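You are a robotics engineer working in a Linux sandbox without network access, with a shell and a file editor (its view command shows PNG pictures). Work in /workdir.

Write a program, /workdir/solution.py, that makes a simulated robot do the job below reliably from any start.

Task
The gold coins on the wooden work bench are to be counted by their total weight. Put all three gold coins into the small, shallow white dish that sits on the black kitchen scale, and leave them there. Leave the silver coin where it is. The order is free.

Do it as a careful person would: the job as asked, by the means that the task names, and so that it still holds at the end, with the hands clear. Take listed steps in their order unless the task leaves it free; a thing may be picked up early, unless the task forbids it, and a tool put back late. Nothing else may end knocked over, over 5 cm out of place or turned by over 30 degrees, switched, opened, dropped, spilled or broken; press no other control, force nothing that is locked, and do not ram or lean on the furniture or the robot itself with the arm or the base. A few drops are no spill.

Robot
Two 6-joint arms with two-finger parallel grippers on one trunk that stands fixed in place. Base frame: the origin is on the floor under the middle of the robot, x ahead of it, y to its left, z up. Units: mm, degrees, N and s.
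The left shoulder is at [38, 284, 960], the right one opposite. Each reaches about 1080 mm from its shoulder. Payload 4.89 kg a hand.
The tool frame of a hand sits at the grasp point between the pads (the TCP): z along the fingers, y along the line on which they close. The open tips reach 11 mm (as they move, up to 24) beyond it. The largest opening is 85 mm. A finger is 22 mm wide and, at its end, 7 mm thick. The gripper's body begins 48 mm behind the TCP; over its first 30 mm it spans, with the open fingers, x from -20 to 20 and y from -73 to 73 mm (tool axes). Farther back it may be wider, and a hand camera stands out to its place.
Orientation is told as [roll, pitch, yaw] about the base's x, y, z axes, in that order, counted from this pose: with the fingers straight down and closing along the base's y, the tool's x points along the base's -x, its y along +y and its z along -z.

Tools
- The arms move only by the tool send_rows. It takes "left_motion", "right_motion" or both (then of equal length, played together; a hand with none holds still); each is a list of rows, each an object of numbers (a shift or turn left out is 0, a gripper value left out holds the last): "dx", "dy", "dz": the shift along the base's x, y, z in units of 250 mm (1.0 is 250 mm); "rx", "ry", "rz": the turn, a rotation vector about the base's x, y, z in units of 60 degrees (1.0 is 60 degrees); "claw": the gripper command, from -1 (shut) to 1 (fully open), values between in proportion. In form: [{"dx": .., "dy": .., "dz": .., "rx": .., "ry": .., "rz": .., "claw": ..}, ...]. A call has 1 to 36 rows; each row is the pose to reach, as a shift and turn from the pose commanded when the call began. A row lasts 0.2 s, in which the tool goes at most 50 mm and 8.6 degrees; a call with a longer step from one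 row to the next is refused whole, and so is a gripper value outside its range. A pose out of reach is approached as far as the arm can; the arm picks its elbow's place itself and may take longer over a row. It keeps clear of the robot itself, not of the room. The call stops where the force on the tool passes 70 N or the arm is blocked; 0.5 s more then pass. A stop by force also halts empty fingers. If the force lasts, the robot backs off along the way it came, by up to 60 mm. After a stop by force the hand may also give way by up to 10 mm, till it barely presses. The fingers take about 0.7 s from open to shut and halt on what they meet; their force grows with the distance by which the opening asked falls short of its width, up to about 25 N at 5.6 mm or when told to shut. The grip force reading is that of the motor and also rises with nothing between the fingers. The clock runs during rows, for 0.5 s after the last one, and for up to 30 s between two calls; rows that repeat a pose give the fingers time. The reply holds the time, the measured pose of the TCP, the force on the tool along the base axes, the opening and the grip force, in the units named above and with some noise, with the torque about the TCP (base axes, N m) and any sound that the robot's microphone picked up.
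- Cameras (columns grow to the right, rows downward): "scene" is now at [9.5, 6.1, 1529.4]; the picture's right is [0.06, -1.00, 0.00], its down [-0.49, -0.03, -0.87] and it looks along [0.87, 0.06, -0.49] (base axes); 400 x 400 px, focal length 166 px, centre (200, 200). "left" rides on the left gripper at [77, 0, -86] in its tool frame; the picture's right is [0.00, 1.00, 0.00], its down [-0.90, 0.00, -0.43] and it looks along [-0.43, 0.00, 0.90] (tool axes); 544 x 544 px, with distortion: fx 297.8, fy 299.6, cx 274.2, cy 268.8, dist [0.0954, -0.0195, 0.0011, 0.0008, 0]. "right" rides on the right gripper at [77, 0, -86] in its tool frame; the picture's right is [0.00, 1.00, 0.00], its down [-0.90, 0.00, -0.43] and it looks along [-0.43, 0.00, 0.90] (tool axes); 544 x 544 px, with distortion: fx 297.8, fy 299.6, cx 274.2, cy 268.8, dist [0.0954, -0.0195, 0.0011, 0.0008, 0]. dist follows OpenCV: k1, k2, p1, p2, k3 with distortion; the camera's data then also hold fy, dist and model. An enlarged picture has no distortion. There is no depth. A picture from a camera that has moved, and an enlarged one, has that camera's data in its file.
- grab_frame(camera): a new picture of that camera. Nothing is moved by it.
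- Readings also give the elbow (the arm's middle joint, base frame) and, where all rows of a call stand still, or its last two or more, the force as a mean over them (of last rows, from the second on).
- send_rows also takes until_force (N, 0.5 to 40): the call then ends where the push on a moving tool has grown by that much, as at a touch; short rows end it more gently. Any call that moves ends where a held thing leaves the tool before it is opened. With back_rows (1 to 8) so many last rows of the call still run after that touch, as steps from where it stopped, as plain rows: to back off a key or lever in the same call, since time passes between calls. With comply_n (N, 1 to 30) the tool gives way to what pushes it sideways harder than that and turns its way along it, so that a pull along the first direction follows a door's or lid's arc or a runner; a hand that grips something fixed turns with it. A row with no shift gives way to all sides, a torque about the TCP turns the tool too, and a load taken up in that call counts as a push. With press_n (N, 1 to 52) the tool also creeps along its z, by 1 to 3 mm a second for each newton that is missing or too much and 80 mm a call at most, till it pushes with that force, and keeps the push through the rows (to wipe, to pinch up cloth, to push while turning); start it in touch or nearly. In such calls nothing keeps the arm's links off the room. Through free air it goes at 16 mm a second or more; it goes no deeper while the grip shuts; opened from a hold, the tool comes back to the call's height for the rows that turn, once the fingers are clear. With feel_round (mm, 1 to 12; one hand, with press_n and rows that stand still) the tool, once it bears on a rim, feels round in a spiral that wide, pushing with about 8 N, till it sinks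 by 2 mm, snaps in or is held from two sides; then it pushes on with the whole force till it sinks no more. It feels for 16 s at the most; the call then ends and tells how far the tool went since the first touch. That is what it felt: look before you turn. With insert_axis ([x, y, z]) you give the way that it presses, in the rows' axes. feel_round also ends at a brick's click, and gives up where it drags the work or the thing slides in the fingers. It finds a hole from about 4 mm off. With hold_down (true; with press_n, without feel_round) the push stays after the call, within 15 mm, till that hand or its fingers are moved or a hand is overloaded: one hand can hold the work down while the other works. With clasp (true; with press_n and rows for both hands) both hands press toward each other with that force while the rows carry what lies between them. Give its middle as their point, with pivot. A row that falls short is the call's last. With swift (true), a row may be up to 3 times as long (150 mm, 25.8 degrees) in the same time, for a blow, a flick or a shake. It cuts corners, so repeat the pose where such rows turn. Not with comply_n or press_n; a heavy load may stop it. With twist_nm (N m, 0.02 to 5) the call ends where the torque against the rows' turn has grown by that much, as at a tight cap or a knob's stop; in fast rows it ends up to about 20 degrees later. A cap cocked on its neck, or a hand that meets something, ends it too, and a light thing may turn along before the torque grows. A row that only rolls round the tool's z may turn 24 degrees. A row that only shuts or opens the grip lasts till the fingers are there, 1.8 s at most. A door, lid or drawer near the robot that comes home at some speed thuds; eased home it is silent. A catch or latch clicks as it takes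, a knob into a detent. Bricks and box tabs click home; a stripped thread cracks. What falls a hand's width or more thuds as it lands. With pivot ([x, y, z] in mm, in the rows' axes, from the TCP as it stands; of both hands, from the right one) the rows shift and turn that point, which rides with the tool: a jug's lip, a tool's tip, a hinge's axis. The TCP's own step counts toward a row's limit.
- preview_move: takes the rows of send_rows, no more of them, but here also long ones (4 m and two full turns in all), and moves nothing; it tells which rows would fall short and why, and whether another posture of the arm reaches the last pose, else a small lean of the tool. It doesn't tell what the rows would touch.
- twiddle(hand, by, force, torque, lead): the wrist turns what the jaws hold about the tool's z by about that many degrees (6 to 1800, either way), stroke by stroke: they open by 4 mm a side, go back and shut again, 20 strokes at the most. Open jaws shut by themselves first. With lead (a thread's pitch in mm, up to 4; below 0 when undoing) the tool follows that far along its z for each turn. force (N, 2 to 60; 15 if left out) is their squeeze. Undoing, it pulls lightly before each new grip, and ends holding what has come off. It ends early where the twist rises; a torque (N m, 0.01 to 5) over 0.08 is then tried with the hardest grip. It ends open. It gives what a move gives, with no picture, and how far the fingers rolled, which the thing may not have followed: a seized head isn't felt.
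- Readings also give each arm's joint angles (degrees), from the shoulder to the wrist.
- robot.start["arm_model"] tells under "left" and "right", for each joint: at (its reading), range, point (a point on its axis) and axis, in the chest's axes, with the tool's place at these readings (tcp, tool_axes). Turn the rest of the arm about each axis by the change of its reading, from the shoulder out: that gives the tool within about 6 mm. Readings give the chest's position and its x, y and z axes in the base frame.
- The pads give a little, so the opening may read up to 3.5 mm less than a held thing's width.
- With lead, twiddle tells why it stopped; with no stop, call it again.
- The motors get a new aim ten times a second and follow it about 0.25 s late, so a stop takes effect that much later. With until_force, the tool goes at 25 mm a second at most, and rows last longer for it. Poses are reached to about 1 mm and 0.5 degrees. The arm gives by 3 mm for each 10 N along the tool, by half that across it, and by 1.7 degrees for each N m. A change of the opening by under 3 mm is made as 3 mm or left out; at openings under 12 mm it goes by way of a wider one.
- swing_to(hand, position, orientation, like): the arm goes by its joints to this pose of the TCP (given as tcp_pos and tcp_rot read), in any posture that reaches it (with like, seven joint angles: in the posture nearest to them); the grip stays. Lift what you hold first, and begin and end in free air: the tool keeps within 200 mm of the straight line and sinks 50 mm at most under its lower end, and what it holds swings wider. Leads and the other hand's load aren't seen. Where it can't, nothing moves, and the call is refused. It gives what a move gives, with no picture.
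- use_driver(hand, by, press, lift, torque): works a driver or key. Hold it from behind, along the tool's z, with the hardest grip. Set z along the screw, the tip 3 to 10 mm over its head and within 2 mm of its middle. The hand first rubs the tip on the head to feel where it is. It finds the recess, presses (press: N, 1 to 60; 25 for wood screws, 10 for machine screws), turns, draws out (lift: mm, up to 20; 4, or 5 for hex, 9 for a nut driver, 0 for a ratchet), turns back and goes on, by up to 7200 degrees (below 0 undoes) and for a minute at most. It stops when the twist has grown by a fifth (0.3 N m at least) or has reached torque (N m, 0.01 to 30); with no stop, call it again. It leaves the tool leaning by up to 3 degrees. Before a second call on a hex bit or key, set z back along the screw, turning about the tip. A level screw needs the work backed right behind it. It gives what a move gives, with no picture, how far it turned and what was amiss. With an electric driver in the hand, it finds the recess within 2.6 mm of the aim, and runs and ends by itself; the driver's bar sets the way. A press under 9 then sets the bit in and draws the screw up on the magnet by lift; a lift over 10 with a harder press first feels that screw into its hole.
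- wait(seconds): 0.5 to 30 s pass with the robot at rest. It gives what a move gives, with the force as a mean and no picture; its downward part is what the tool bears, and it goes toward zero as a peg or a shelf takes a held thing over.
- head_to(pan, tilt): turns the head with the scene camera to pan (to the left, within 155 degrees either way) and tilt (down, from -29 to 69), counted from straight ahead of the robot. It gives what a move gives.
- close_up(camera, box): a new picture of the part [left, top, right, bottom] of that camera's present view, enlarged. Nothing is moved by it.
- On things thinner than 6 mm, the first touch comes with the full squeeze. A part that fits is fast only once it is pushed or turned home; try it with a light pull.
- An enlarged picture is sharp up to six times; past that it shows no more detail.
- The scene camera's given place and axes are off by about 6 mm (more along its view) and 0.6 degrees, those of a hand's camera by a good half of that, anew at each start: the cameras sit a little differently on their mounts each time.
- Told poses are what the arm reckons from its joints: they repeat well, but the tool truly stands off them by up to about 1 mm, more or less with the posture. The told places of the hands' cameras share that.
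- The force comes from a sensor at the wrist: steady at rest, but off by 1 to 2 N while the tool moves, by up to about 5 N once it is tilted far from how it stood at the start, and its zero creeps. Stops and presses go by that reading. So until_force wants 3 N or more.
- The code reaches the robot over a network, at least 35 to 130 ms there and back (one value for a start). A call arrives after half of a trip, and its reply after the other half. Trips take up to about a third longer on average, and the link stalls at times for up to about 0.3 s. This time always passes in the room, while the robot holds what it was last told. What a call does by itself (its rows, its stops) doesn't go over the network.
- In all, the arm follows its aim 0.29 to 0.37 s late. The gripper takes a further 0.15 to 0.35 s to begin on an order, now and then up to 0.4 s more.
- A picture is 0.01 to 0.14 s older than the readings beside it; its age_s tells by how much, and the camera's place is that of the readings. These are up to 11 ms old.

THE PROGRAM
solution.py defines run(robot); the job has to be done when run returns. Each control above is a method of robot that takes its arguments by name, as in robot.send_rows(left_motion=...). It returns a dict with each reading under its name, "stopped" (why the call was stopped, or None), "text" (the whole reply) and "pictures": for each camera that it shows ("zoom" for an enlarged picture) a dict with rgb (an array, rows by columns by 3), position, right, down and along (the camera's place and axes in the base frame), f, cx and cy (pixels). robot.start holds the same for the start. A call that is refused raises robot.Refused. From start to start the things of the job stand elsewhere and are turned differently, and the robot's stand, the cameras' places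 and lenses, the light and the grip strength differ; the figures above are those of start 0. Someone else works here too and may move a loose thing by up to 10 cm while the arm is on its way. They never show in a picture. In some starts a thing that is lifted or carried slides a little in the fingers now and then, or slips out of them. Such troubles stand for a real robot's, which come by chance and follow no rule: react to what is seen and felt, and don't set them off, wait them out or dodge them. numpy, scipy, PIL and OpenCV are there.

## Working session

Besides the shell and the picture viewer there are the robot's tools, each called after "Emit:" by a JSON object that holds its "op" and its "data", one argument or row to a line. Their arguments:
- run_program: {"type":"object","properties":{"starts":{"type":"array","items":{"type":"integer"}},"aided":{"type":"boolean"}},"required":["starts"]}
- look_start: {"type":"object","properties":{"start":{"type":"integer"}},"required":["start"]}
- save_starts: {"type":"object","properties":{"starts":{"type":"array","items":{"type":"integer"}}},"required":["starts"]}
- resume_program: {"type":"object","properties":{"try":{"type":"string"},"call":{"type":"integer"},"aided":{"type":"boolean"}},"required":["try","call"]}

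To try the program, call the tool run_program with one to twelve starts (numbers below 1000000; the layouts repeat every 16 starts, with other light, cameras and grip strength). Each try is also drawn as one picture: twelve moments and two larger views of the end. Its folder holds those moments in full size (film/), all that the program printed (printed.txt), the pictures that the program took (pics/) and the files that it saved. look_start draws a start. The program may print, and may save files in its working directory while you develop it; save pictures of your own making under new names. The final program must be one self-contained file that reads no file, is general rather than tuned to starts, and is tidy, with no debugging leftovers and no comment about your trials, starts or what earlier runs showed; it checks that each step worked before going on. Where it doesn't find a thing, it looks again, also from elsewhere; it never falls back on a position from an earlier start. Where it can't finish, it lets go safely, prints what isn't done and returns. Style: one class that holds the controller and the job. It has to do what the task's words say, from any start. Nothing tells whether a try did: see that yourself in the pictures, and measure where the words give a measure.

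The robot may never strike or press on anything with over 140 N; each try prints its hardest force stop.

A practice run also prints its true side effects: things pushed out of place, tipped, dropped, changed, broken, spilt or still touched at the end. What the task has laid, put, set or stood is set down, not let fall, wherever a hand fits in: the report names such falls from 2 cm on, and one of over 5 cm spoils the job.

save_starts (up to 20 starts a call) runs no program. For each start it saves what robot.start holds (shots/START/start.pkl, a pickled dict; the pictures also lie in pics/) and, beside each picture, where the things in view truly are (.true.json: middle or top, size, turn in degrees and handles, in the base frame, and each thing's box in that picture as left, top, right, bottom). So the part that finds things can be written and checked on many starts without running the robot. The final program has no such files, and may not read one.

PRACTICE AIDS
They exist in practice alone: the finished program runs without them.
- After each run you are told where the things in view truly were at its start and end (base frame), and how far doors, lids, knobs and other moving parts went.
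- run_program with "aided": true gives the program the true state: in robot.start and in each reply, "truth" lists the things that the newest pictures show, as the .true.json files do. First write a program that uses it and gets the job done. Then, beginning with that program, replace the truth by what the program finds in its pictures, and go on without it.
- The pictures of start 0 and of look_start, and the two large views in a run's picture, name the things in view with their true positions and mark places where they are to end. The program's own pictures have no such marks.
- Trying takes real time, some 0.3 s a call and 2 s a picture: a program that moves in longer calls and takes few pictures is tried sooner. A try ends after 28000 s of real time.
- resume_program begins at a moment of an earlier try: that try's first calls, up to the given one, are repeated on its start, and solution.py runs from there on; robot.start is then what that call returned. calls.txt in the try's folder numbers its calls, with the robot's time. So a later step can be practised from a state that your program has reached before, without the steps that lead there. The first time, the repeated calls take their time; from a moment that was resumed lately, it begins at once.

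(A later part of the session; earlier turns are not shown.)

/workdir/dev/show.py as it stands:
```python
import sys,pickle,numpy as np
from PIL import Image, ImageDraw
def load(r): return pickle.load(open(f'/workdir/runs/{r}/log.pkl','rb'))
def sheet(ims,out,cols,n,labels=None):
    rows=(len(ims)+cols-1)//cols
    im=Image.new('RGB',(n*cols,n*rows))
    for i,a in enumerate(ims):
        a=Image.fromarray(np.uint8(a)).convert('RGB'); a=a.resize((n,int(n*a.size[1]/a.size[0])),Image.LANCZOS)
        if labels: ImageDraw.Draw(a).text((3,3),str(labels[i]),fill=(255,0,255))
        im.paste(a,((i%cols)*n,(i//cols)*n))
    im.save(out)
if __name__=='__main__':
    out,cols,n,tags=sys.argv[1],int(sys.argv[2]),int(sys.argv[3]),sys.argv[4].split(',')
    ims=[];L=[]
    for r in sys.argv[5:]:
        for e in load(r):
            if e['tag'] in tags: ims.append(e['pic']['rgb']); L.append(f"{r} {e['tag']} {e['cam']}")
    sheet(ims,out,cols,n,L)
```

View /tmp/a.png

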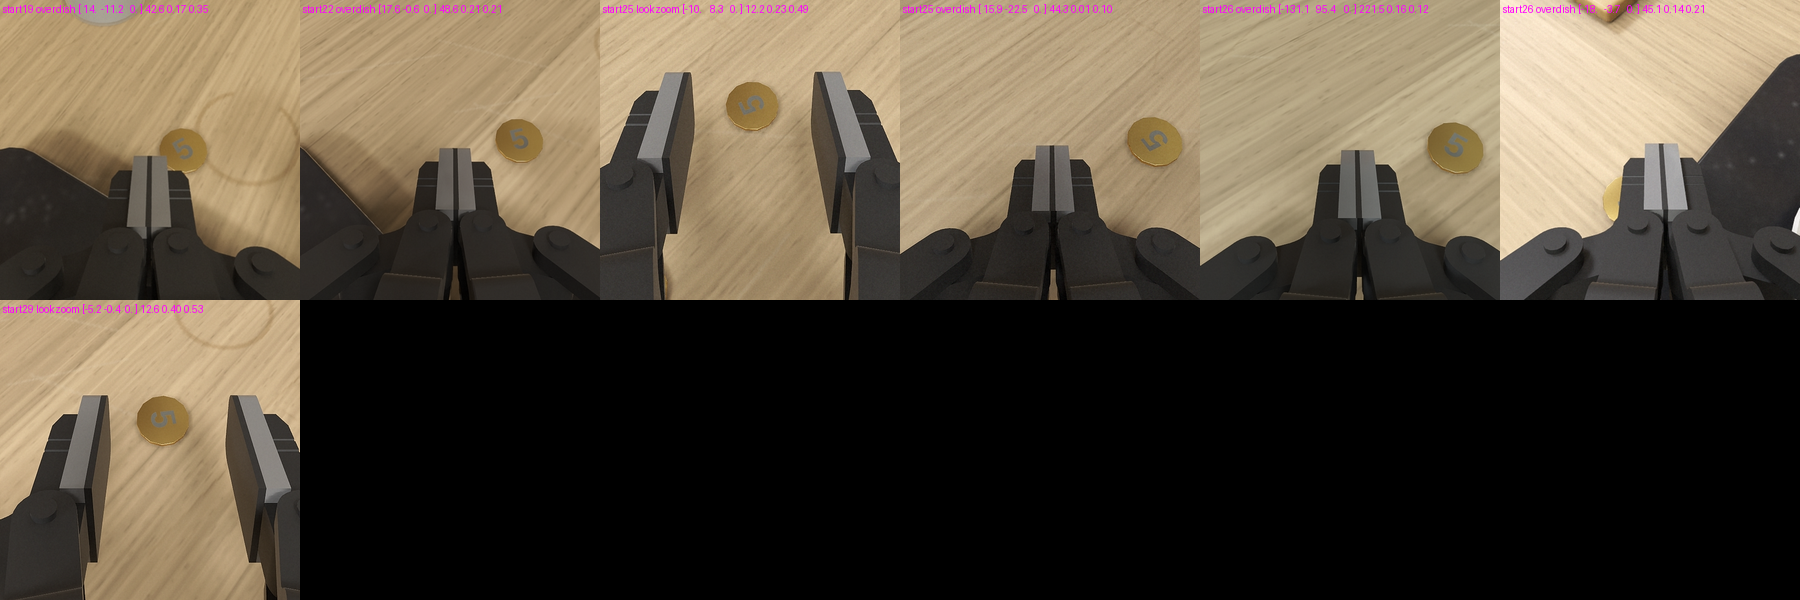

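```bash
cd /workdir && cat > dev/core.py <<'E'
"""Put the three gold coins into the dish on the kitchen scale.

The head camera maps the bench before every coin. A hand camera, calibrated on its own finger
pads, then measures the coin, which is pinched by its edge with the hand leaning low over the
bench, carried low and set down in the dish. A coin with no room around it is first slid free.

Lengths are in mm and angles in degrees. A hand's pose is [x, y, z, heading, lean]: the place of
the fingers' lower corner, the way they point seen from above, and their angle from the vertical.
"""
import cv2
import numpy as np
from scipy import ndimage, optimize, signal
from scipy.spatial.transform import Rotation

# The things of the job.
GOLD_COINS = 3
COIN_RADIUS, COIN_HEIGHT = 12.4, 2.0
DISH_RADIUS, DISH_HEIGHT, DISH_FLOOR = 42.0, 24.0, 4.0
SCALE_HALF, SCALE_CORNER, SCALE_HEIGHT = np.array([110.0, 85.0]), 12.0, 18.0
BUTTON_PLACE, BUTTON_RADIUS, BUTTON_HEIGHT = np.array([-86.0, -55.0]), 9.0, 3.0
USUAL_BENCH_HEIGHT, CLUTTER_HEIGHT = 800.0, 150.0

# The hands.
HANDS = ("left", "right")
INWARD = {"left": -1.0, "right": 1.0}
TOOL_DOWN = np.diag([-1.0, 1.0, -1.0])
TIP = np.array([-11.0, 0.0, 23.4])
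PAD_TOP, PAD_FRONT, PAD_BACK, PAD_RUBBER, PAD_THICK = 10.2, 21.3, -13.4, 2.0, 7.2
OPEN_GAP, RELEASE_GAP = 34.0, 29.5
PINCH_LEANS, SLIDE_LEANS, PLACE_LEAN = (60.0, 57.0, 54.0), (10.0, 25.0, 40.0, 54.0), 50.0
PINCH_OVERSHOOT = 1.0
TOUCH_FORCE, GUARD_FORCE = 3.0, 6.0
LEAST_ROOM = 3.0
MAX_ROUNDS = 14

# The map of the bench, and the mix of log colours that gives brightness, yellowness and redness.
MAP_CELL = 2.0
MAP = np.stack(np.meshgrid(np.arange(450, 1170, MAP_CELL), np.arange(-660, 660, MAP_CELL), indexing="ij"), -1)
TONES = np.array([[1 / 3, 0.5, 1.0], [1 / 3, 0.5, -1.0], [1 / 3, -1.0, 0.0]], np.float32)
UP = np.array([0.0, 0.0, 1.0])


class CoinJob:
    def __init__(self, robot):
        self.robot = robot
        self.state = robot.start
        self.arms = {hand: self.arm_sizes(hand) for hand in HANDS}
        self.mounts = {hand: self.camera_mount(hand) for hand in HANDS}
        self.offsets = {camera: np.zeros(3) for camera in ("scene", *HANDS)}
        self.calibrated = set()
        self.head = None
        self.bench = USUAL_BENCH_HEIGHT
        self.wood = np.ones(MAP.shape[:2], bool)
        self.free = self.clutter_distance = None
        self.scale = self.scale_axes = self.dish = None
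        self.gold, self.silver = [], []

    # ---------------------------------------------------------------- seeing

    def camera_mount(self, hand):
        """Place and axes of a hand's camera in its tool frame."""
        lens = self.robot.start["pictures"][hand]
        tcp, axes = self.tool(hand)
        return (lens["position"] - tcp) @ axes, self.camera_axes(lens) @ axes

    @staticmethod
    def camera_axes(lens):
        return np.array([lens["right"], lens["down"], lens["along"]])

    def picture(self, camera, point, reach):
        """An enlarged picture of what lies within reach of a point."""
        if camera == "scene":
            place, axes = self.head["position"], self.camera_axes(self.head)
        else:
            tcp, tool = self.tool(camera)
            place, axes = tcp + tool @ self.mounts[camera][0], self.mounts[camera][1] @ tool.T
        lens = self.robot.start["pictures"][camera]
        size = len(lens["rgb"])
        ray = axes @ (point - place) - self.offsets[camera]
        half = int(np.clip(lens["f"] * reach / ray[2], size / 12, size / 2 - 2))
        column, row = np.clip(lens["f"] * ray[:2] / ray[2] + [lens["cx"], lens["cy"]], half, size - half)
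        box = [int(column) - half, int(row) - half, int(column) + half, int(row) + half]
        return self.view(camera, self.robot.close_up(camera=camera, box=box)["pictures"]["zoom"])

    def view(self, camera, picture):
        axes = self.camera_axes(picture)
        return {"colour": np.log(picture["rgb"].astype(np.float32) + 20), "axes": axes,
                "place": picture["position"] + self.offsets[camera] @ axes,
                "f": picture["f"], "middle": np.array([picture["cx"], picture["cy"]])}

    @staticmethod
    def project(view, points):
        rays = (points - view["place"]) @ view["axes"].T
        return (view["f"] * rays[..., :2] / np.maximum(rays[..., 2:], 1.0) + view["middle"]).astype(np.float32)

    def sample(self, views, points):
        """Log colours at a grid of points, each from the view that has it most central, and which are seen."""
        colours = np.zeros((*points.shape[:2], 3), np.float32)
        best = np.full(points.shape[:2], -np.inf)
        for view in views:
            pixels = self.project(view, points)
            margin = np.minimum(pixels, len(view["colour"]) - 1 - pixels).min(-1)
            found = cv2.remap(view["colour"], pixels, None, cv2.INTER_LINEAR, borderMode=cv2.BORDER_REPLICATE)
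            colours[margin > best] = found[margin > best]
            best = np.maximum(best, margin)
        return colours, best > 0

    @staticmethod
    def level(places, height):
        return np.concatenate([places, np.full((*places.shape[:-1], 1), height)], -1)

    @staticmethod
    def along_ray(view, point, height):
        """Where the camera's ray through a point meets another height."""
        return view["place"] + (point - view["place"]) * (height - view["place"][2]) / (point[2] - view["place"][2])

    def find_ring(self, views, guess, radius, search):
        """Fit a level circle near a guess: its middle at the guess's height and its size factor, or None."""
        cell = radius / 16
        steps = np.arange(-int(search / cell) - 21, int(search / cell) + 22) * cell
        offsets = np.stack(np.meshgrid(steps, steps, indexing="ij"), -1)
        patch = cv2.GaussianBlur(self.sample(views, guess + self.level(offsets, 0.0))[0], (0, 0), 1.0)
        edges = ((np.gradient(patch, axis=0) + 1j * np.gradient(patch, axis=1)) ** 2).sum(-1)
        edges /= abs(edges) + 0.02 ** 2
        spokes = np.arange(-21, 22)[:, None] + 1j * np.arange(-21, 22)
        sizes, votes = (0.9, 1.0, 1.1), []
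        for size in sizes:
            ring = np.exp(-(abs(spokes) - 16 * size) ** 2 / 1.5 - 2j * np.angle(spokes))
            votes.append(signal.fftconvolve(edges, ring / abs(ring).sum(), mode="same").real)
        votes = np.array(votes) * (np.linalg.norm(offsets, axis=-1) <= search)
        size, *place = np.unravel_index(votes.argmax(), votes.shape)
        circle = np.append(guess[:2] + offsets[tuple(place)], radius * sizes[size])

        angles = np.linspace(0, 2 * np.pi, 72, endpoint=False)
        outward = np.column_stack([np.cos(angles), np.sin(angles)])
        for band in (0.14, 0.07):
            radii = circle[2] + radius * np.linspace(-band, band, 29)
            colours, seen = self.sample(views, self.level(circle[:2] + outward[:, None] * radii[:, None], guess[2]))
            slopes = ndimage.gaussian_filter1d(colours, 0.28 / band, axis=1, order=1, mode="nearest")
            slopes = np.linalg.norm(slopes, axis=-1) * 14 / band
            rim = circle[:2] + outward * radii[slopes.argmax(1), None]
            sharp = (slopes.max(1) > 0.8) & seen.all(1)
            fit = optimize.least_squares(lambda c: (np.linalg.norm(rim - c[:2], axis=1) - c[2]) * sharp,
                                         circle, loss="cauchy", f_scale=0.02 * radius)
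            circle = fit.x
        support = np.mean(sharp & (abs(fit.fun) < 0.035 * radius))
        self.last_ring = (votes.max(), support, circle[2] / radius)
        if votes.max() < 0.28 or support < 0.5 or abs(circle[2] / radius - 1) > 0.18:
            return None
        return np.append(circle[:2], guess[2]), circle[2] / radius

    def tones(self, views, height):
        """Brightness, yellowness and redness of the map's cells against the bench's wood, and which are seen."""
        colours, seen = self.sample(views, self.level(MAP, height))
        tones = cv2.GaussianBlur(colours @ TONES, (0, 0), 1.0)
        bare = tones[seen & self.wood]
        if len(bare) < 100:
            return np.zeros_like(tones), np.zeros_like(seen)
        lit = bare[:, 0] > np.percentile(bare[:, 0], 75) - 0.3
        return (tones - np.median(bare[lit], 0)) * seen[..., None], seen

    @staticmethod
    def share(mask, inner, outer):
        """For each cell, the share of a ring around it that a mask covers."""
        steps = np.arange(-12, 13) * MAP_CELL
        distance = np.hypot(steps[:, None], steps)
        ring = ((distance >= inner) & (distance <= outer)).astype(np.float32)
        return cv2.filter2D(mask.astype(np.float32), -1, ring / ring.sum())

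    def spots(self, mask, ground):
        """Middles of the coin-sized spots of a mask that lie on the given ground."""
        fill = self.share(mask, 0, COIN_RADIUS + 1)
        alone = (self.share(mask, 17, 23) < 0.4) & (self.share(ground, 17, 23) > 0.6)
        found = []
        for cell in sorted(map(tuple, np.argwhere((fill > 0.33) & alone)), key=lambda cell: -fill[cell]):
            if all(np.linalg.norm(MAP[cell] - other) > 1.7 * COIN_RADIUS for other in found):
                found.append(MAP[cell])
        return found

    def find_scale(self, views):
        """Find the black scale and the rim of the dish on it; returns the rim's size factor, or None."""
        tones, _ = self.tones(views, self.bench + SCALE_HEIGHT / 2)
        black = ndimage.binary_opening((tones[..., 0] < -0.65) & (tones[..., 1] < 0), iterations=2)
        outlines = cv2.findContours(black.astype(np.uint8), cv2.RETR_EXTERNAL, cv2.CHAIN_APPROX_SIMPLE)[0]
        for outline in sorted(outlines, key=cv2.contourArea, reverse=True):
            corners = MAP[0, 0] + cv2.boxPoints(cv2.minAreaRect(outline))[:, ::-1] * MAP_CELL
            across, along = sorted((corners[1] - corners[0], corners[2] - corners[1]), key=np.linalg.norm)
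            sides = np.linalg.norm([along, across], axis=1)
            if np.any(abs(sides / (2 * SCALE_HALF) - 1.05) > 0.25):
                continue
            middle = corners.mean(0)
            rim = self.find_ring(views, np.append(middle, self.rim_height), DISH_RADIUS, 100)
            if rim:
                along *= np.sign(along[0]) / sides[0]
                self.scale, self.scale_axes = middle, np.array([along, [-along[1], along[0]]])
                self.dish = rim[0][:2]
                return rim[1]
        return None

    def covered_by_scale(self, view):
        """The map's cells that the scale takes up in a view, and those that the dish hides."""
        def seen_at(height):
            return self.along_ray(view, np.append(view["place"][:2] + 1, self.bench), height)[:2] - view["place"][:2]
        top, rim = (view["place"][:2] + (MAP - view["place"][:2]) * seen_at(height)
                    for height in (self.scale_top, self.rim_height))
        scale = np.minimum(self.beside_scale(MAP), self.beside_scale(top)) < 4
        return scale, np.linalg.norm(rim - self.dish, axis=-1) < DISH_RADIUS

    def gold_outside(self, views):
        """The gold coins that the views show outside the dish, as the points that they rest on."""
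        tones, _ = self.tones(views, self.bench)
        gold = (tones[..., 1] > 0.13) & ~self.covered_by_scale(views[0])[1]
        coins = []
        for spot in self.spots(gold, self.free):
            raised = self.along_ray(views[0], np.append(spot, self.bench), self.scale_top + COIN_HEIGHT)
            if self.beside_scale(raised[:2]) < 0:
                coins.append(raised - COIN_HEIGHT * UP)
            else:
                coins.append(self.along_ray(views[0], np.append(spot, self.bench), self.bench + COIN_HEIGHT) - COIN_HEIGHT * UP)
        return coins

    def map_bench(self, views):
        """Tell bare wood from clutter, and find the coins."""
        tones, seen = self.tones(views, self.bench)
        plain = seen & np.all(abs(tones) < [0.4, 0.11, 0.06], -1)
        regions = ndimage.label(ndimage.binary_opening(plain, iterations=2))[0]
        self.wood = regions == 1 + np.bincount(regions.ravel(), minlength=2)[1:].argmax()
        scale, dish = self.covered_by_scale(views[0])
        self.free = self.wood | ndimage.binary_dilation(scale | dish, iterations=4)
        self.gold = self.gold_outside(views)
        self.silver = self.spots((tones[..., 1] < -0.07) & ~self.free, self.free)
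        for coin in self.gold + self.silver:
            self.free |= np.linalg.norm(MAP - coin[:2], axis=-1) < 2 * COIN_RADIUS
        clutter = ndimage.binary_opening(np.logical_or.accumulate(self.wood) & ~self.free, iterations=3)
        self.clutter_distance = ndimage.distance_transform_edt(~clutter) * MAP_CELL

    def pad_edges(self, gap):
        """The edges of the finger pads that the hand's camera sees, in the tool frame."""
        inner, rubber, outer = gap / 2 + np.array([0.0, PAD_RUBBER, PAD_THICK])
        edges = np.array([[(PAD_TOP, inner + 0.5, PAD_FRONT), (PAD_TOP, outer - 0.5, PAD_FRONT)],
                          [(PAD_TOP, rubber + 0.3, PAD_BACK), (PAD_TOP, outer - 1, PAD_BACK)],
                          [(PAD_TOP, rubber, PAD_FRONT - 1), (PAD_TOP, rubber, PAD_BACK + 1)],
                          [(PAD_TOP, outer, PAD_FRONT - 1), (PAD_TOP, outer, PAD_BACK + 1)],
                          [(PAD_TOP - 2, inner, PAD_FRONT), (2 - PAD_TOP, inner, PAD_FRONT)]])
        return np.concatenate([edges, edges * [1, -1, 1]])

    def fit_pads(self, hand, view):
        """How far a hand's camera sits off its given place, from where it sees the pads; and how well they fit."""
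        place, axes = self.mounts[hand]
        edges = self.pad_edges(self.state[hand + "_finger_gap"])
        slopes = {blur: [blur * ndimage.gaussian_filter(view["colour"], (blur, blur, 0), order=order)
                         for order in ((0, 1, 0), (1, 0, 0))] for blur in (3.0, 1.2)}

        def misfit(offset, blur):
            ends = self.project({**view, "place": place + offset @ axes, "axes": axes}, edges)
            runs = ends[:, 1] - ends[:, 0]
            pixels = (ends[:, :1] + np.linspace(0, 1, 12)[:, None] * runs[:, None]).astype(np.float32)
            runs /= np.linalg.norm(runs, axis=1, keepdims=True)
            right, down = (cv2.remap(slope, pixels, None, cv2.INTER_LINEAR).mean(1) for slope in slopes[blur])
            contrast = np.linalg.norm(right * runs[:, 1:] - down * runs[:, :1], axis=1)
            return 1 - np.mean(contrast / (contrast + 0.08))

        trials = (np.array([x, y, z], float) for x in range(-11, 12) for y in range(-11, 12) for z in (-7, 0, 7))
        offset = min(trials, key=lambda trial: misfit(trial, 3.0))
        for blur in slopes:
            simplex = offset + np.vstack([np.zeros(3), np.diag([0.3, 0.3, 2.0])])
            fit = optimize.minimize(misfit, offset, args=(blur,), method="Nelder-Mead",
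                                    options={"initial_simplex": simplex, "xatol": 0.02})
            offset = fit.x
        return offset, 1 - fit.fun

    # ---------------------------------------------------------------- geometry

    @property
    def scale_top(self):
        return self.bench + SCALE_HEIGHT

    @property
    def rim_height(self):
        return self.scale_top + DISH_HEIGHT

    @property
    def button(self):
        return self.scale + BUTTON_PLACE @ self.scale_axes

    def beside_scale(self, places):
        """How far places lie outside the scale's outline; negative inside it."""
        excess = abs((places - self.scale) @ self.scale_axes.T) - SCALE_HALF + SCALE_CORNER
        return np.linalg.norm(np.maximum(excess, 0), axis=-1) + np.minimum(excess.max(-1), 0) - SCALE_CORNER

    # ---------------------------------------------------------------- moving

    def arm_sizes(self, hand):
        model = self.state["arm_model"][hand]
        points, axes = np.array(model["point"]), np.array(model["axis"])
        return {"base": points[0] + self.state["chest position"],
                "length": np.linalg.norm(np.cross(points[[3, 4]] - points[[1, 3]], axes[1]), axis=1).sum(),
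                "offset": abs((points[5] - points[0]) @ axes[1]), "wrist": abs((points[6] - points[5]) @ axes[5]),
                "tool": (model["tcp"] - points[5]) @ np.array(model["tool_axes"])[:, 2]}

    def tool(self, hand):
        turn = Rotation.from_euler("xyz", self.state[hand + "_tcp_rot"], degrees=True)
        return np.array(self.state[hand + "_tcp_pos"], float), turn.as_matrix() @ TOOL_DOWN
E
cat > dev/t_see.py <<'E'
import sys; sys.path.insert(0,'/workdir/dev')
from show import *
import glob,importlib,json
from core import *
from PIL import Image
np.set_printoptions(suppress=True,precision=2,linewidth=170)
ims=[]
for r in sorted(glob.glob('/workdir/runs/01[01]_*')):
    n=int(r.split('start')[1]); log=load(r.split('/')[-1])
    class R: start=pickle.load(open(f'/workdir/shots/{n%16}/start.pkl','rb'))
    j=CoinJob(R)
    T=json.load(open(f'/workdir/shots/{n%16}/pics/000_scene.true.json'))['things']; D=np.array([t['top'] for t in T if t['name']=='cake dish'][0])+[0,0,20]
    for tag in('scenezoom','lostscenezoom','finalzoom'):
        es=[e for e in log if e['tag']==tag][:3]
        if not es: continue
        V=[j.view('scene',e['pic']) for e in es]; k=j.find_scale(V); lr=j.last_ring
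        if tag=='scenezoom':
            ray=np.append(j.dish,j.rim_height)-V[0]['place']; z=(V[0]['place']+ray/k)[2]-42
            to=D-V[0]['place']; j.offsets['scene']+=V[0]['axes']@(to-ray*np.linalg.norm(to)/np.linalg.norm(ray))
            V=[j.view('scene',e['pic']) for e in es]; j.find_scale(V)
        j.map_bench(V)
        C=[np.array(t['centre']) for t in T+sum([e['truth'] for e in log],[]) if t['name']=='coin']
        err=[min(C,key=lambda c:np.linalg.norm(c[:2]-g[:2]))-g for g in j.gold]
        print(n,tag[:5],np.array(lr),f'z {z:.0f}','scale',j.scale-D[:2]+[20,0],f'{np.degrees(j.scale_axes[0,1]):.1f}','gold',[e.round().astype(int).tolist() for e in err],'silver',[(s-D[:2]+[80,-270]).round().astype(int).tolist() for s in j.silver])
        if tag=='scenezoom':
            im=np.exp(j.sample(V,j.level(MAP,800.))[0])-20; im[j.clutter_distance==0]*=[1,.3,.3]; im[j.wood]*=[.7,1,.7]; ims.append(np.uint8(im.clip(0,255))[::-1,::-1])
Image.fromarray(np.vstack([np.hstack(ims[i:i+4]) for i in(0,4,8,12)])).resize((1760,960),Image.LANCZOS).save('/tmp/a.png')
E
time python dev/t_see.py
```

```text
0 scene [0.95 0.93 1.02] z 811 scale [6. 0.] 0.0 gold [[-1, 0, 1], [0, 2, 1], [-3, -1, 1], [-320, -90, 1], [-110, -86, 1], [-193, -95, 1], [-280, -32, 1], [-281, -64, 59], [-437, -368, 1]] silver [[72, -884], [274, 328], [74, 346], [208, 388], [214, -930], [234, -752], [2, 2], [234, -652], [250, -638], [234, -674], [250, -738], [232, -774], [258, 100], [386, -884], [410, -888]]
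12 scene [0.97 0.94 1.03] z 821 scale [7. 2.] 0.0 gold [[-256, -136, 25], [0, 0, 1], [1, 0, 1], [-2, -2, 1], [-129, 12, 1], [-123, -4, 1], [-218, -78, 25]] silver [[6, 5], [170, -851], [188, -7], [170, -751], [170, -773], [248, -5], [168, -873], [210, -5], [188, -837], [188, -737], [322, -969], [354, -971]]
2 scene [0.94 0.89 1.03] z 819 scale [8. 1.] 0.0 gold [[1, 1, 1], [-3, 3, 1], [-261, -136, 25], [1, -1, 1], [-127, 10, 1], [-45, -136, 25], [-229, -82, 25], [-223, 38, 56], [-226, 186, 1]] silver [[12, 193], [206, 221], [0, 3], [180, -859], [182, -753], [188, -7], [156, 237], [178, -777], [178, -881], [252, -3], [198, -845], [212, -3], [350, -995], [200, -741]]
7 scene [0.96 0.97 1.04] z 827 scale [ 8. -2.] 0.0 gold [[-4, 4, 1], [0, 3, 14], [3, -1, 1], [-117, -238, 1], [-119, -116, 1], [-125, -258, 1], [-299, -62, 1], [-217, 188, 25]] silver [[88, -831], [-32, -797], [-46, 443], [182, -607], [180, -505], [206, 239], [182, 243], [92, 485], [236, 239], [328, -711], [198, -593], [182, -629], [182, -529], [198, -489]]
17 scene [0.96 0.97 1.01] z 809 scale [ 8. -1.] 0.0 gold [[-1, -1, 1], [-1, -2, 1], [-3, 1, 1], [-129, -210, 1], [-127, -84, 1], [-311, -34, 1]] silver [[-38, -803], [-34, 403], [114, -857], [122, 459], [212, 443], [182, -521], [174, -629], [326, -739], [172, -541], [174, -651], [192, 213], [0, -1], [192, -613], [180, -561]]
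17 final [0.95 0.97 1.01] z 809 scale [ 8. -1.] -0.0 gold [[-129, -204, 1], [-127, -84, 1], [-129, -226, 1], [-311, -34, 1]] silver [[-34, 405], [120, 457], [214, 443], [190, 209], [326, -739], [174, -629], [174, -529], [174, -551], [174, -651], [2, -3], [44, -859], [254, 215], [192, -613], [192, -513], [212, 215]]
19 scene [0.96 0.93 1.01] z 806 scale [ 9. -2.] 0.0 gold [[-343, -154, 1], [-1, -2, 1], [-1, -1, 1], [-3, 2, 1], [-129, -280, 1], [-125, -152, 1], [-299, -94, 1]] silver [[14, -735], [18, 471], [170, -789], [212, 509], [174, 527], [178, -555], [178, -455], [172, -577], [172, -477], [326, -683], [196, -543], [348, -687]]
19 losts [0.96 0.92 1.01] z 806 scale [ 9. -2.] -0.0 gold [[-339, -154, 1], [-2, -2, 1], [-1, -2, 1], [-3, 2, 1], [-129, -274, 1], [-125, -152, 1], [-299, -94, 1], [-359, -190, 1]] silver [[22, 435], [64, 439], [96, -791], [210, 507], [174, 527], [-74, 451], [178, -555], [-6, 451], [178, -455], [-92, 437], [92, 455], [172, -577], [172, -477], [-126, 431], [24, 413], [252, 285], [188, 283], [118, -791], [212, 283], [-122, 409], [326, -683], [62, 417], [-114, 389], [196, -543], [348, -687]]
19 final [0.95 0.93 1.01] z 806 scale [ 8. -2.] -0.0 gold [[-339, -154, 1], [-129, -272, 1], [-127, -152, 1], [-357, -190, 1], [-303, -98, 1], [-129, -294, 1]] silver [[64, 441], [24, 431], [-94, 433], [210, 507], [-6, 451], [94, 465], [178, -555], [178, -455], [88, -791], [-74, 441], [-126, 429], [172, -577], [172, -477], [62, 419], [28, 409], [66, -791], [252, 285], [18, 387], [-122, 407], [212, 283], [326, -683], [190, 285], [196, -543], [348, -687]]
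20 scene [0.93 0.99 1.01] z 806 scale [8. 1.] 0.0 gold [[-349, -20, 1], [2, -2, 1], [1, -1, 1], [-4, -2, 1], [-413, 3, 23], [-136, -142, 1], [-379, -145, 1], [-134, -14, 1], [-369, -58, 1], [-307, 40, 1]] silver [[124, -926], [278, -980], [4, 4], [132, 290], [236, -748], [236, -652], [250, -636], [260, 98], [252, -734], [430, -676], [236, -772], [238, -674], [442, -848], [392, -874], [424, -868]]
20 final [0.93 0.99 1.01] z 806 scale [8. 1.] 0.0 gold [[-347, -18, 1], [-379, -155, 1], [-413, 11, 23], [-136, -136, 1], [-134, -18, 1], [-365, -56, 1], [-411, -11, 23], [-138, -158, 1], [-309, 38, 1]] silver [[6, 4], [236, -748], [236, -652], [250, -636], [252, -734], [96, 288], [202, -980], [134, 304], [426, -674], [236, -772], [168, 318], [238, -674], [426, -866], [262, 102], [392, -874], [180, -980], [328, 104]]
21 scene [0.98 0.97 1.01] z 804 scale [8. 0.] 0.0 gold [[2, -2, 1], [-1, -1, 1], [-4, -1, 1], [-133, -136, 1], [-127, -8, 1], [-313, 44, 1]] silver [[-32, 329], [104, -937], [118, 381], [218, 367], [176, -699], [258, 133], [-54, -871], [168, -611], [328, -825], [194, 133], [166, -723], [182, -595], [170, -633], [220, 133], [2, 1]]
21 losts [0.97 0.97 1.02] z 804 scale [9. 0.] 0.0 gold [[-4, -1, 1], [-2, 0, 1], [-129, -126, 1], [-133, -4, 1], [-137, -146, 1], [-313, 44, 1], [-273, 50, 1]] silver [[-34, 331], [118, 381], [216, 367], [168, -611], [176, -699], [328, -825], [252, 133], [192, 133], [166, -723], [40, -937], [182, -595], [216, 135], [170, -633], [4, -1], [196, -691]]
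21 final [0.97 0.97 1.02] z 804 scale [ 9. -0.] -0.0 gold [[-129, -126, 1], [-133, -4, 1], [-137, -146, 1], [-313, 44, 1], [-273, 50, 1]] silver [[216, 367], [176, -699], [168, -611], [254, 133], [328, -825], [192, 133], [14, 381], [166, -723], [182, -595], [40, -937], [218, 133], [4, 1], [170, -633], [196, -691]]
22 scene [0.96 0.94 1.  ] z 797 scale [ 7. -2.] 0.0 gold [[-331, -44, 1], [-5, 1, 1], [-4, 2, 1], [0, 3, 1], [-117, -166, 1], [-119, -38, 1]] silver [[24, -857], [6, 363], [170, -903], [154, 415], [198, 397], [180, -673], [176, -577], [190, -561], [178, -695], [178, -599], [198, -659], [182, 171], [348, -801], [-4, -3]]
22 losts [0.96 0.94 1.01] z 797 scale [ 6. -2.] -0.0 gold [[-327, -42, 1], [-3, 1, 1], [-4, 2, 1], [0, 3, 1], [-115, -156, 1], [-123, -36, 1], [-353, -152, 1], [-123, -176, 1], [-297, 10, 1], [-347, -80, 1]] silver [[6, 365], [194, 393], [154, 415], [178, -573], [180, -673], [178, -695], [178, -597], [198, -659], [-4, -3], [178, 171], [336, -799], [196, -557], [244, 173], [200, 171]]
22 final [0.95 0.94 1.01] z 797 scale [ 7. -2.] 0.0 gold [[-325, -42, 1], [-117, -160, 1], [-353, -150, 1], [-123, -36, 1], [-297, 10, 1], [-345, -78, 1], [-125, -180, 1]] silver [[196, 395], [180, -673], [176, -575], [178, -695], [178, -597], [192, -559], [240, 171], [200, 169], [198, -659], [178, 171], [-4, -3], [342, -801]]
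24 scene [0.96 0.93 1.01] z 809 scale [8. 0.] 0.0 gold [[-339, -2, 1], [-4, 1, 1], [-7, 1, 1], [0, 2, 1], [-121, -124, 1], [-121, 2, 1], [-246, -57, 1], [-355, -38, 1], [-299, 54, 1]] silver [[20, -901], [6, 317], [166, -945], [156, 369], [182, -717], [178, -621], [200, 359], [180, -739], [192, -605], [-4, -1], [182, 127], [180, -643], [198, -703], [338, -843]]
24 final [0.96 0.93 1.01] z 809 scale [ 9. -0.] -0.0 gold [[-331, 0, 1], [-121, -118, 1], [-125, 4, 1], [-361, -110, 1], [-121, -140, 1], [-353, -38, 1], [38, -11, 1], [-297, 56, 1]] silver [[180, 123], [178, -621], [184, -713], [198, 359], [-4, -1], [178, -735], [192, -605], [244, 129], [180, -643], [338, -843], [206, 127], [202, -701]]
25 scene [0.95 0.93 1.  ] z 800 scale [6.87 0.03] -0.6 gold [[-333, -236, 27], [0, 1, 1], [2, 0, 1], [-2, -1, 1], [-203, -95, 1], [-199, 35, 1], [-340, 66, 1], [-301, -184, 27]] silver [[88, 292], [220, -980], [232, 338], [4, 4], [70, -922], [238, -750], [238, -654], [238, -772], [254, -736], [254, -636], [268, 98], [240, -676], [398, -876], [424, -874], [194, -948], [430, -672]]
25 losts [0.96 0.93 1.01] z 800 scale [7. 0.] 0.0 gold [[-327, -234, 27], [1, 0, 1], [0, 1, 1], [-2, -1, 1], [-201, -89, 1], [-203, 39, 1], [-340, 66, 1], [-301, -184, 27], [-429, -3, 1]] silver [[84, 292], [232, 338], [4, 4], [238, -654], [248, -740], [236, -758], [260, 94], [254, -636], [240, -676], [274, 152], [398, -876], [242, -780], [328, 100], [424, -874], [430, -672]]
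25 final [0.95 0.93 1.01] z 800 scale [7. 0.] 0.0 gold [[-327, -234, 27], [-199, -83, 1], [-203, 39, 1], [-427, -3, 1], [-203, -105, 1], [-340, 66, 1], [-301, -184, 27]] silver [[4, 4], [260, 92], [238, -654], [248, -740], [236, -758], [138, 338], [254, -636], [324, 98], [240, -676], [284, 96], [398, -876], [242, -780], [424, -874], [430, -672]]
26 scene [0.97 0.97 1.03] z 822 scale [ 8. -1.] -0.0 gold [[-1, 1, 1], [-1, 1, 1], [0, 0, 1], [-125, -55, 1], [-113, -16, 1], [-155, -53, 1], [-267, -46, 1], [-255, 69, 1]] silver [[-32, -922], [114, -968], [96, 350], [-40, 304], [212, 290], [180, -686], [328, -906], [186, -782], [174, -802], [174, -708], [-2, 2], [328, -798], [190, 58], [198, -674]]
26 losts [0.97 0.99 1.03] z 822 scale [ 8. -0.] -0.0 gold [[-1, 1, 1], [-1, 1, 1], [0, 0, 1], [-125, -51, 1], [-115, -14, 1], [-267, -46, 1]] silver [[96, 350], [-42, 304], [180, -686], [326, -906], [186, -782], [174, -800], [208, 290], [188, 54], [0, 0], [254, 56], [174, -708], [328, -798], [216, 54], [198, -674]]
26 final [0.96 0.99 1.03] z 822 scale [ 8. -0.] -0.0 gold [[-125, -51, 1], [-115, -16, 1], [-267, -46, 1], [-125, -73, 1]] silver [[180, -686], [328, -906], [174, -800], [176, -710], [188, -780], [-2, 2], [210, 292], [250, 56], [188, 56], [214, 54], [328, -798], [198, -674]]
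27 scene [0.96 0.96 1.04] z 824 scale [9. 1.] -0.0 gold [[-8, 2, 1], [-3, 1, 1], [1, 1, 1], [-123, 12, 1], [-244, 86, 1], [-49, -125, 23], [-248, -63, 1], [-219, -75, 56], [-149, 16, 1]] silver [[114, -1083], [-40, 187], [108, 235], [-2, -1], [190, -753], [192, -855], [202, 219], [250, -11], [322, -959], [184, -775], [186, -11], [186, -877], [210, -13], [-20, -1033], [208, -741], [210, -843]]
27 final [0.96 0.96 1.03] z 824 scale [10.  1.] 0.0 gold [[-123, 20, 1], [-47, -129, 23], [-244, 86, 1], [-252, -63, 1], [-123, -2, 1], [-221, -77, 56]] silver [[-2, -1], [200, 217], [192, -855], [184, -13], [194, -749], [248, -11], [188, -881], [184, -775], [210, -13], [328, -961], [210, -843]]
29 scene [0.96 0.92 1.02] z 815 scale [10.  1.] 0.0 gold [[-266, -161, 25], [6, -3, 1], [4, -2, 1], [-3, -2, 1], [-51, -158, 25], [-133, -19, 1], [-239, 47, 1], [-161, -17, 1], [-375, -284, 1]] silver [[2, -948], [26, 270], [158, -1006], [164, 310], [8, 4], [160, -826], [162, -728], [222, 256], [174, -810], [178, -710], [200, 20], [162, -848], [164, -750], [324, -956], [346, -954], [356, -754], [302, -948]]
29 losts [0.93 0.92 1.02] z 815 scale [10.  1.] 0.0 gold [[-262, -159, 25], [-51, -160, 25], [-131, -9, 1], [-139, -29, 1], [-222, 16, 25], [-234, -109, 25]] silver [[78, -1006], [8, 4], [162, -730], [224, 256], [160, -826], [174, -810], [174, -712], [194, 18], [260, 20], [100, -1006], [162, -848], [220, 18], [166, -752], [322, -956], [356, -754], [348, -954]]
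29 final [0.93 0.92 1.02] z 815 scale [10.  1.] 0.0 gold [[-262, -159, 25], [-51, -160, 25], [-133, -11, 1], [206, -5, 1], [186, 35, 1], [188, 61, 1], [-141, -31, 1], [-222, 16, 25], [186, 13, 1], [-234, -109, 25], [-375, -284, 1]] silver [[78, -1006], [8, 4], [224, 256], [160, -826], [164, -722], [174, -810], [258, 18], [164, -746], [194, 18], [218, 18], [100, -1006], [162, -848], [182, -708], [322, -956], [356, -754], [348, -954]]
30 scene [0.96 0.92 1.01] z 808 scale [8.03 0.79] 0.9 gold [[-257, -160, 57], [-6, 0, 1], [-3, 0, 1], [1, 1, 1], [-121, -6, 1], [-102, 45, 1], [-225, -106, 57], [-334, 5, 1]] silver [[16, -1003], [144, 255], [176, -1061], [-2, 1], [190, -821], [178, -739], [188, -719], [-6, 193], [180, -847], [194, 245], [186, 17], [252, 19], [186, -761], [210, -813], [340, -953], [114, 221]]
30 final [0.95 0.92 1.02] z 808 scale [8.   0.79] 0.9 gold [[-253, -158, 57], [-123, -4, 1], [-104, 45, 1], [-328, 7, 1], [-340, -67, 1], [-217, -98, 57]] silver [[98, -1061], [0, -1], [182, -829], [180, -729], [196, 15], [120, -1061], [180, -751], [198, -815], [182, -853], [244, 17], [-12, -1017], [198, -713], [336, -951]]
31 scene [0.95 0.92 1.  ] z 802 scale [7. 0.] 0.0 gold [[-337, -28, 1], [-3, 0, 1], [-3, 0, 1], [1, 1, 1], [-123, -150, 1], [-121, -22, 1], [-297, 30, 1]] silver [[4, 287], [156, -969], [186, -583], [180, -691], [176, -607], [178, -713], [-4, -1], [14, -915], [198, -677], [336, -811], [188, 157]]
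31 final [0.94 0.92 1.01] z 802 scale [7. 0.] 0.0 gold [[-333, -24, 1], [-123, -156, 1], [-123, -24, 1], [-297, 32, 1], [-363, -138, 1], [-353, -64, 1], [-224, 107, 1]] silver [[90, 347], [184, -687], [176, -599], [178, -709], [-2, -1], [180, 153], [188, -579], [244, 157], [182, -621], [204, 155], [276, -675], [340, -813]]
real	0m22.586s
user	0m21.177s
sys	0m1.899s
```

View /tmp/a.png

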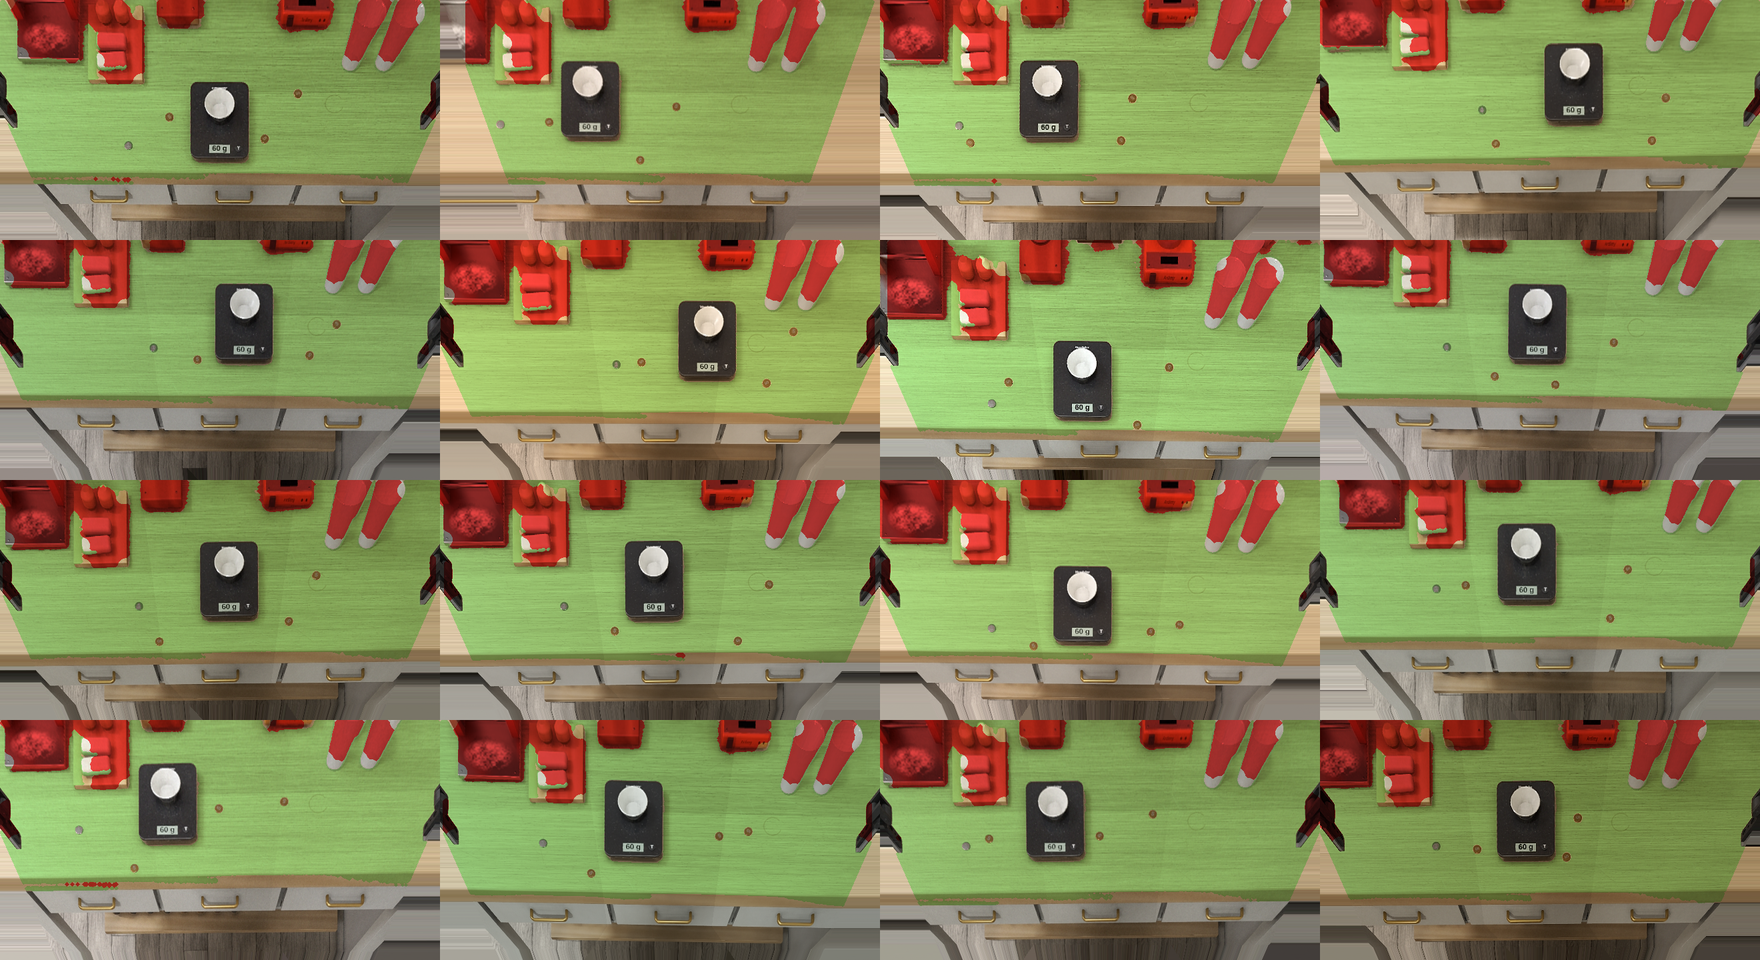

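```bash
cd /workdir && cat > /tmp/g.py <<'E'
import sys; sys.path.insert(0,'/workdir/dev')
from show import *
import glob,json
from core import *
np.set_printoptions(suppress=True,precision=2,linewidth=170)
G=[];F=[];S=[];ims=[]
for r in sorted(glob.glob('/workdir/runs/01[01]_*')):
    n=int(r.split('start')[1]); log=load(r.split('/')[-1])
    class R: start=pickle.load(open(f'/workdir/shots/{n%16}/start.pkl','rb'))
    j=CoinJob(R)
    T=json.load(open(f'/workdir/shots/{n%16}/pics/000_scene.true.json'))['things']; D=np.array([t['top'] for t in T if t['name']=='cake dish'][0])+[0,0,20]
    for tag in('scenezoom','lostscenezoom','finalzoom'):
        es=[e for e in log if e['tag']==tag][:3]
        if not es: continue
        V=[j.view('scene',e['pic']) for e in es]; k=j.find_scale(V)
        if tag=='scenezoom':
            ray=np.append(j.dish,j.rim_height)-V[0]['place']
            to=D-V[0]['place']; j.offsets['scene']+=V[0]['axes']@(to-ray*np.linalg.norm(to)/np.linalg.norm(ray))
            V=[j.view('scene',e['pic']) for e in es]; j.find_scale(V)
            o=np.stack(np.meshgrid(np.arange(130,-170,-1.),np.arange(120,-120,-1.),indexing='ij'),-1)+D[:2]
            im=np.uint8((np.exp(j.sample(V,j.level(o,818.))[0])-20).clip(0,255)).copy(); cv2.rectangle(im,(35,40),(205,260),(255,0,0),1); cv2.circle(im,(175,236),9,(255,0,0),1); ims.append(im)
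        j.map_bench(V)
        C=[np.array(t['centre']) for t in T+sum([e['truth'] for e in log],[]) if t['name']=='coin']
        t,_=j.tones(V,800.); m=t[...,1]>0.16
        f=[j.share(m,0,13.4),j.share(m,17,23),j.share(j.wood|j.covered_by_scale(V[0])[0],17,23),cv2.blur(t[...,1],(8,8)),cv2.blur(t[...,0],(8,8))]
        for g in j.gold:
            s=j.along_ray(V[0],g+[0,0,2],800.); c=tuple(((s[:2]-MAP[0,0])/2).round().astype(int))
            (G if min(np.linalg.norm(c[:2]-g[:2]) for c in C)<12 else F).append([x[c] for x in f])
G=np.array(G);F=np.array(F)
print('true',len(G),G.min(0),G.max(0)); print('false',len(F),F.min(0),F.max(0)); print(F[(F[:,0]>.35)&(F[:,1]<.25)][:20])
sheet(ims[:6],'/tmp/a.png',6,300)
from PIL import Image; Image.fromarray(np.hstack(ims[3:9])).save('/tmp/a.png')
E
python /tmp/g.py
```

```text
true 62 [ 0.55 -0.    0.74  0.19 -0.64] [ 0.99  0.    1.    0.33 -0.38]
false 190 [-0.   -0.    0.6   0.09 -1.19] [ 0.8   0.34  0.9   0.26 -0.08]
[[ 0.69  0.19  0.65  0.18 -0.18]
 [ 0.45  0.11  0.6   0.17 -0.34]
 [ 0.39  0.13  0.61  0.16 -0.26]
 [ 0.4   0.08  0.63  0.18 -0.18]
 [ 0.39  0.12  0.62  0.17 -0.28]
 [ 0.36  0.11  0.6   0.15 -0.33]
 [ 0.38  0.17  0.64  0.18 -0.16]
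 [ 0.53  0.16  0.6   0.17 -0.28]
 [ 0.44  0.15  0.61  0.14 -0.29]
 [ 0.46  0.15  0.6   0.13 -0.27]
 [ 0.39  0.15  0.61  0.12 -0.25]
 [ 0.46  0.15  0.6   0.16 -0.32]
 [ 0.39  0.14  0.6   0.14 -0.34]
 [ 0.47  0.15  0.6   0.17 -0.28]
 [ 0.4   0.14  0.6   0.14 -0.28]
 [ 0.78  0.22  0.61  0.19 -0.22]
 [ 0.46  0.15  0.6   0.17 -0.31]
 [ 0.42  0.14  0.61  0.13 -0.33]
 [ 0.64  0.18  0.67  0.18 -0.17]
 [ 0.47  0.15  0.61  0.17 -0.26]]
```

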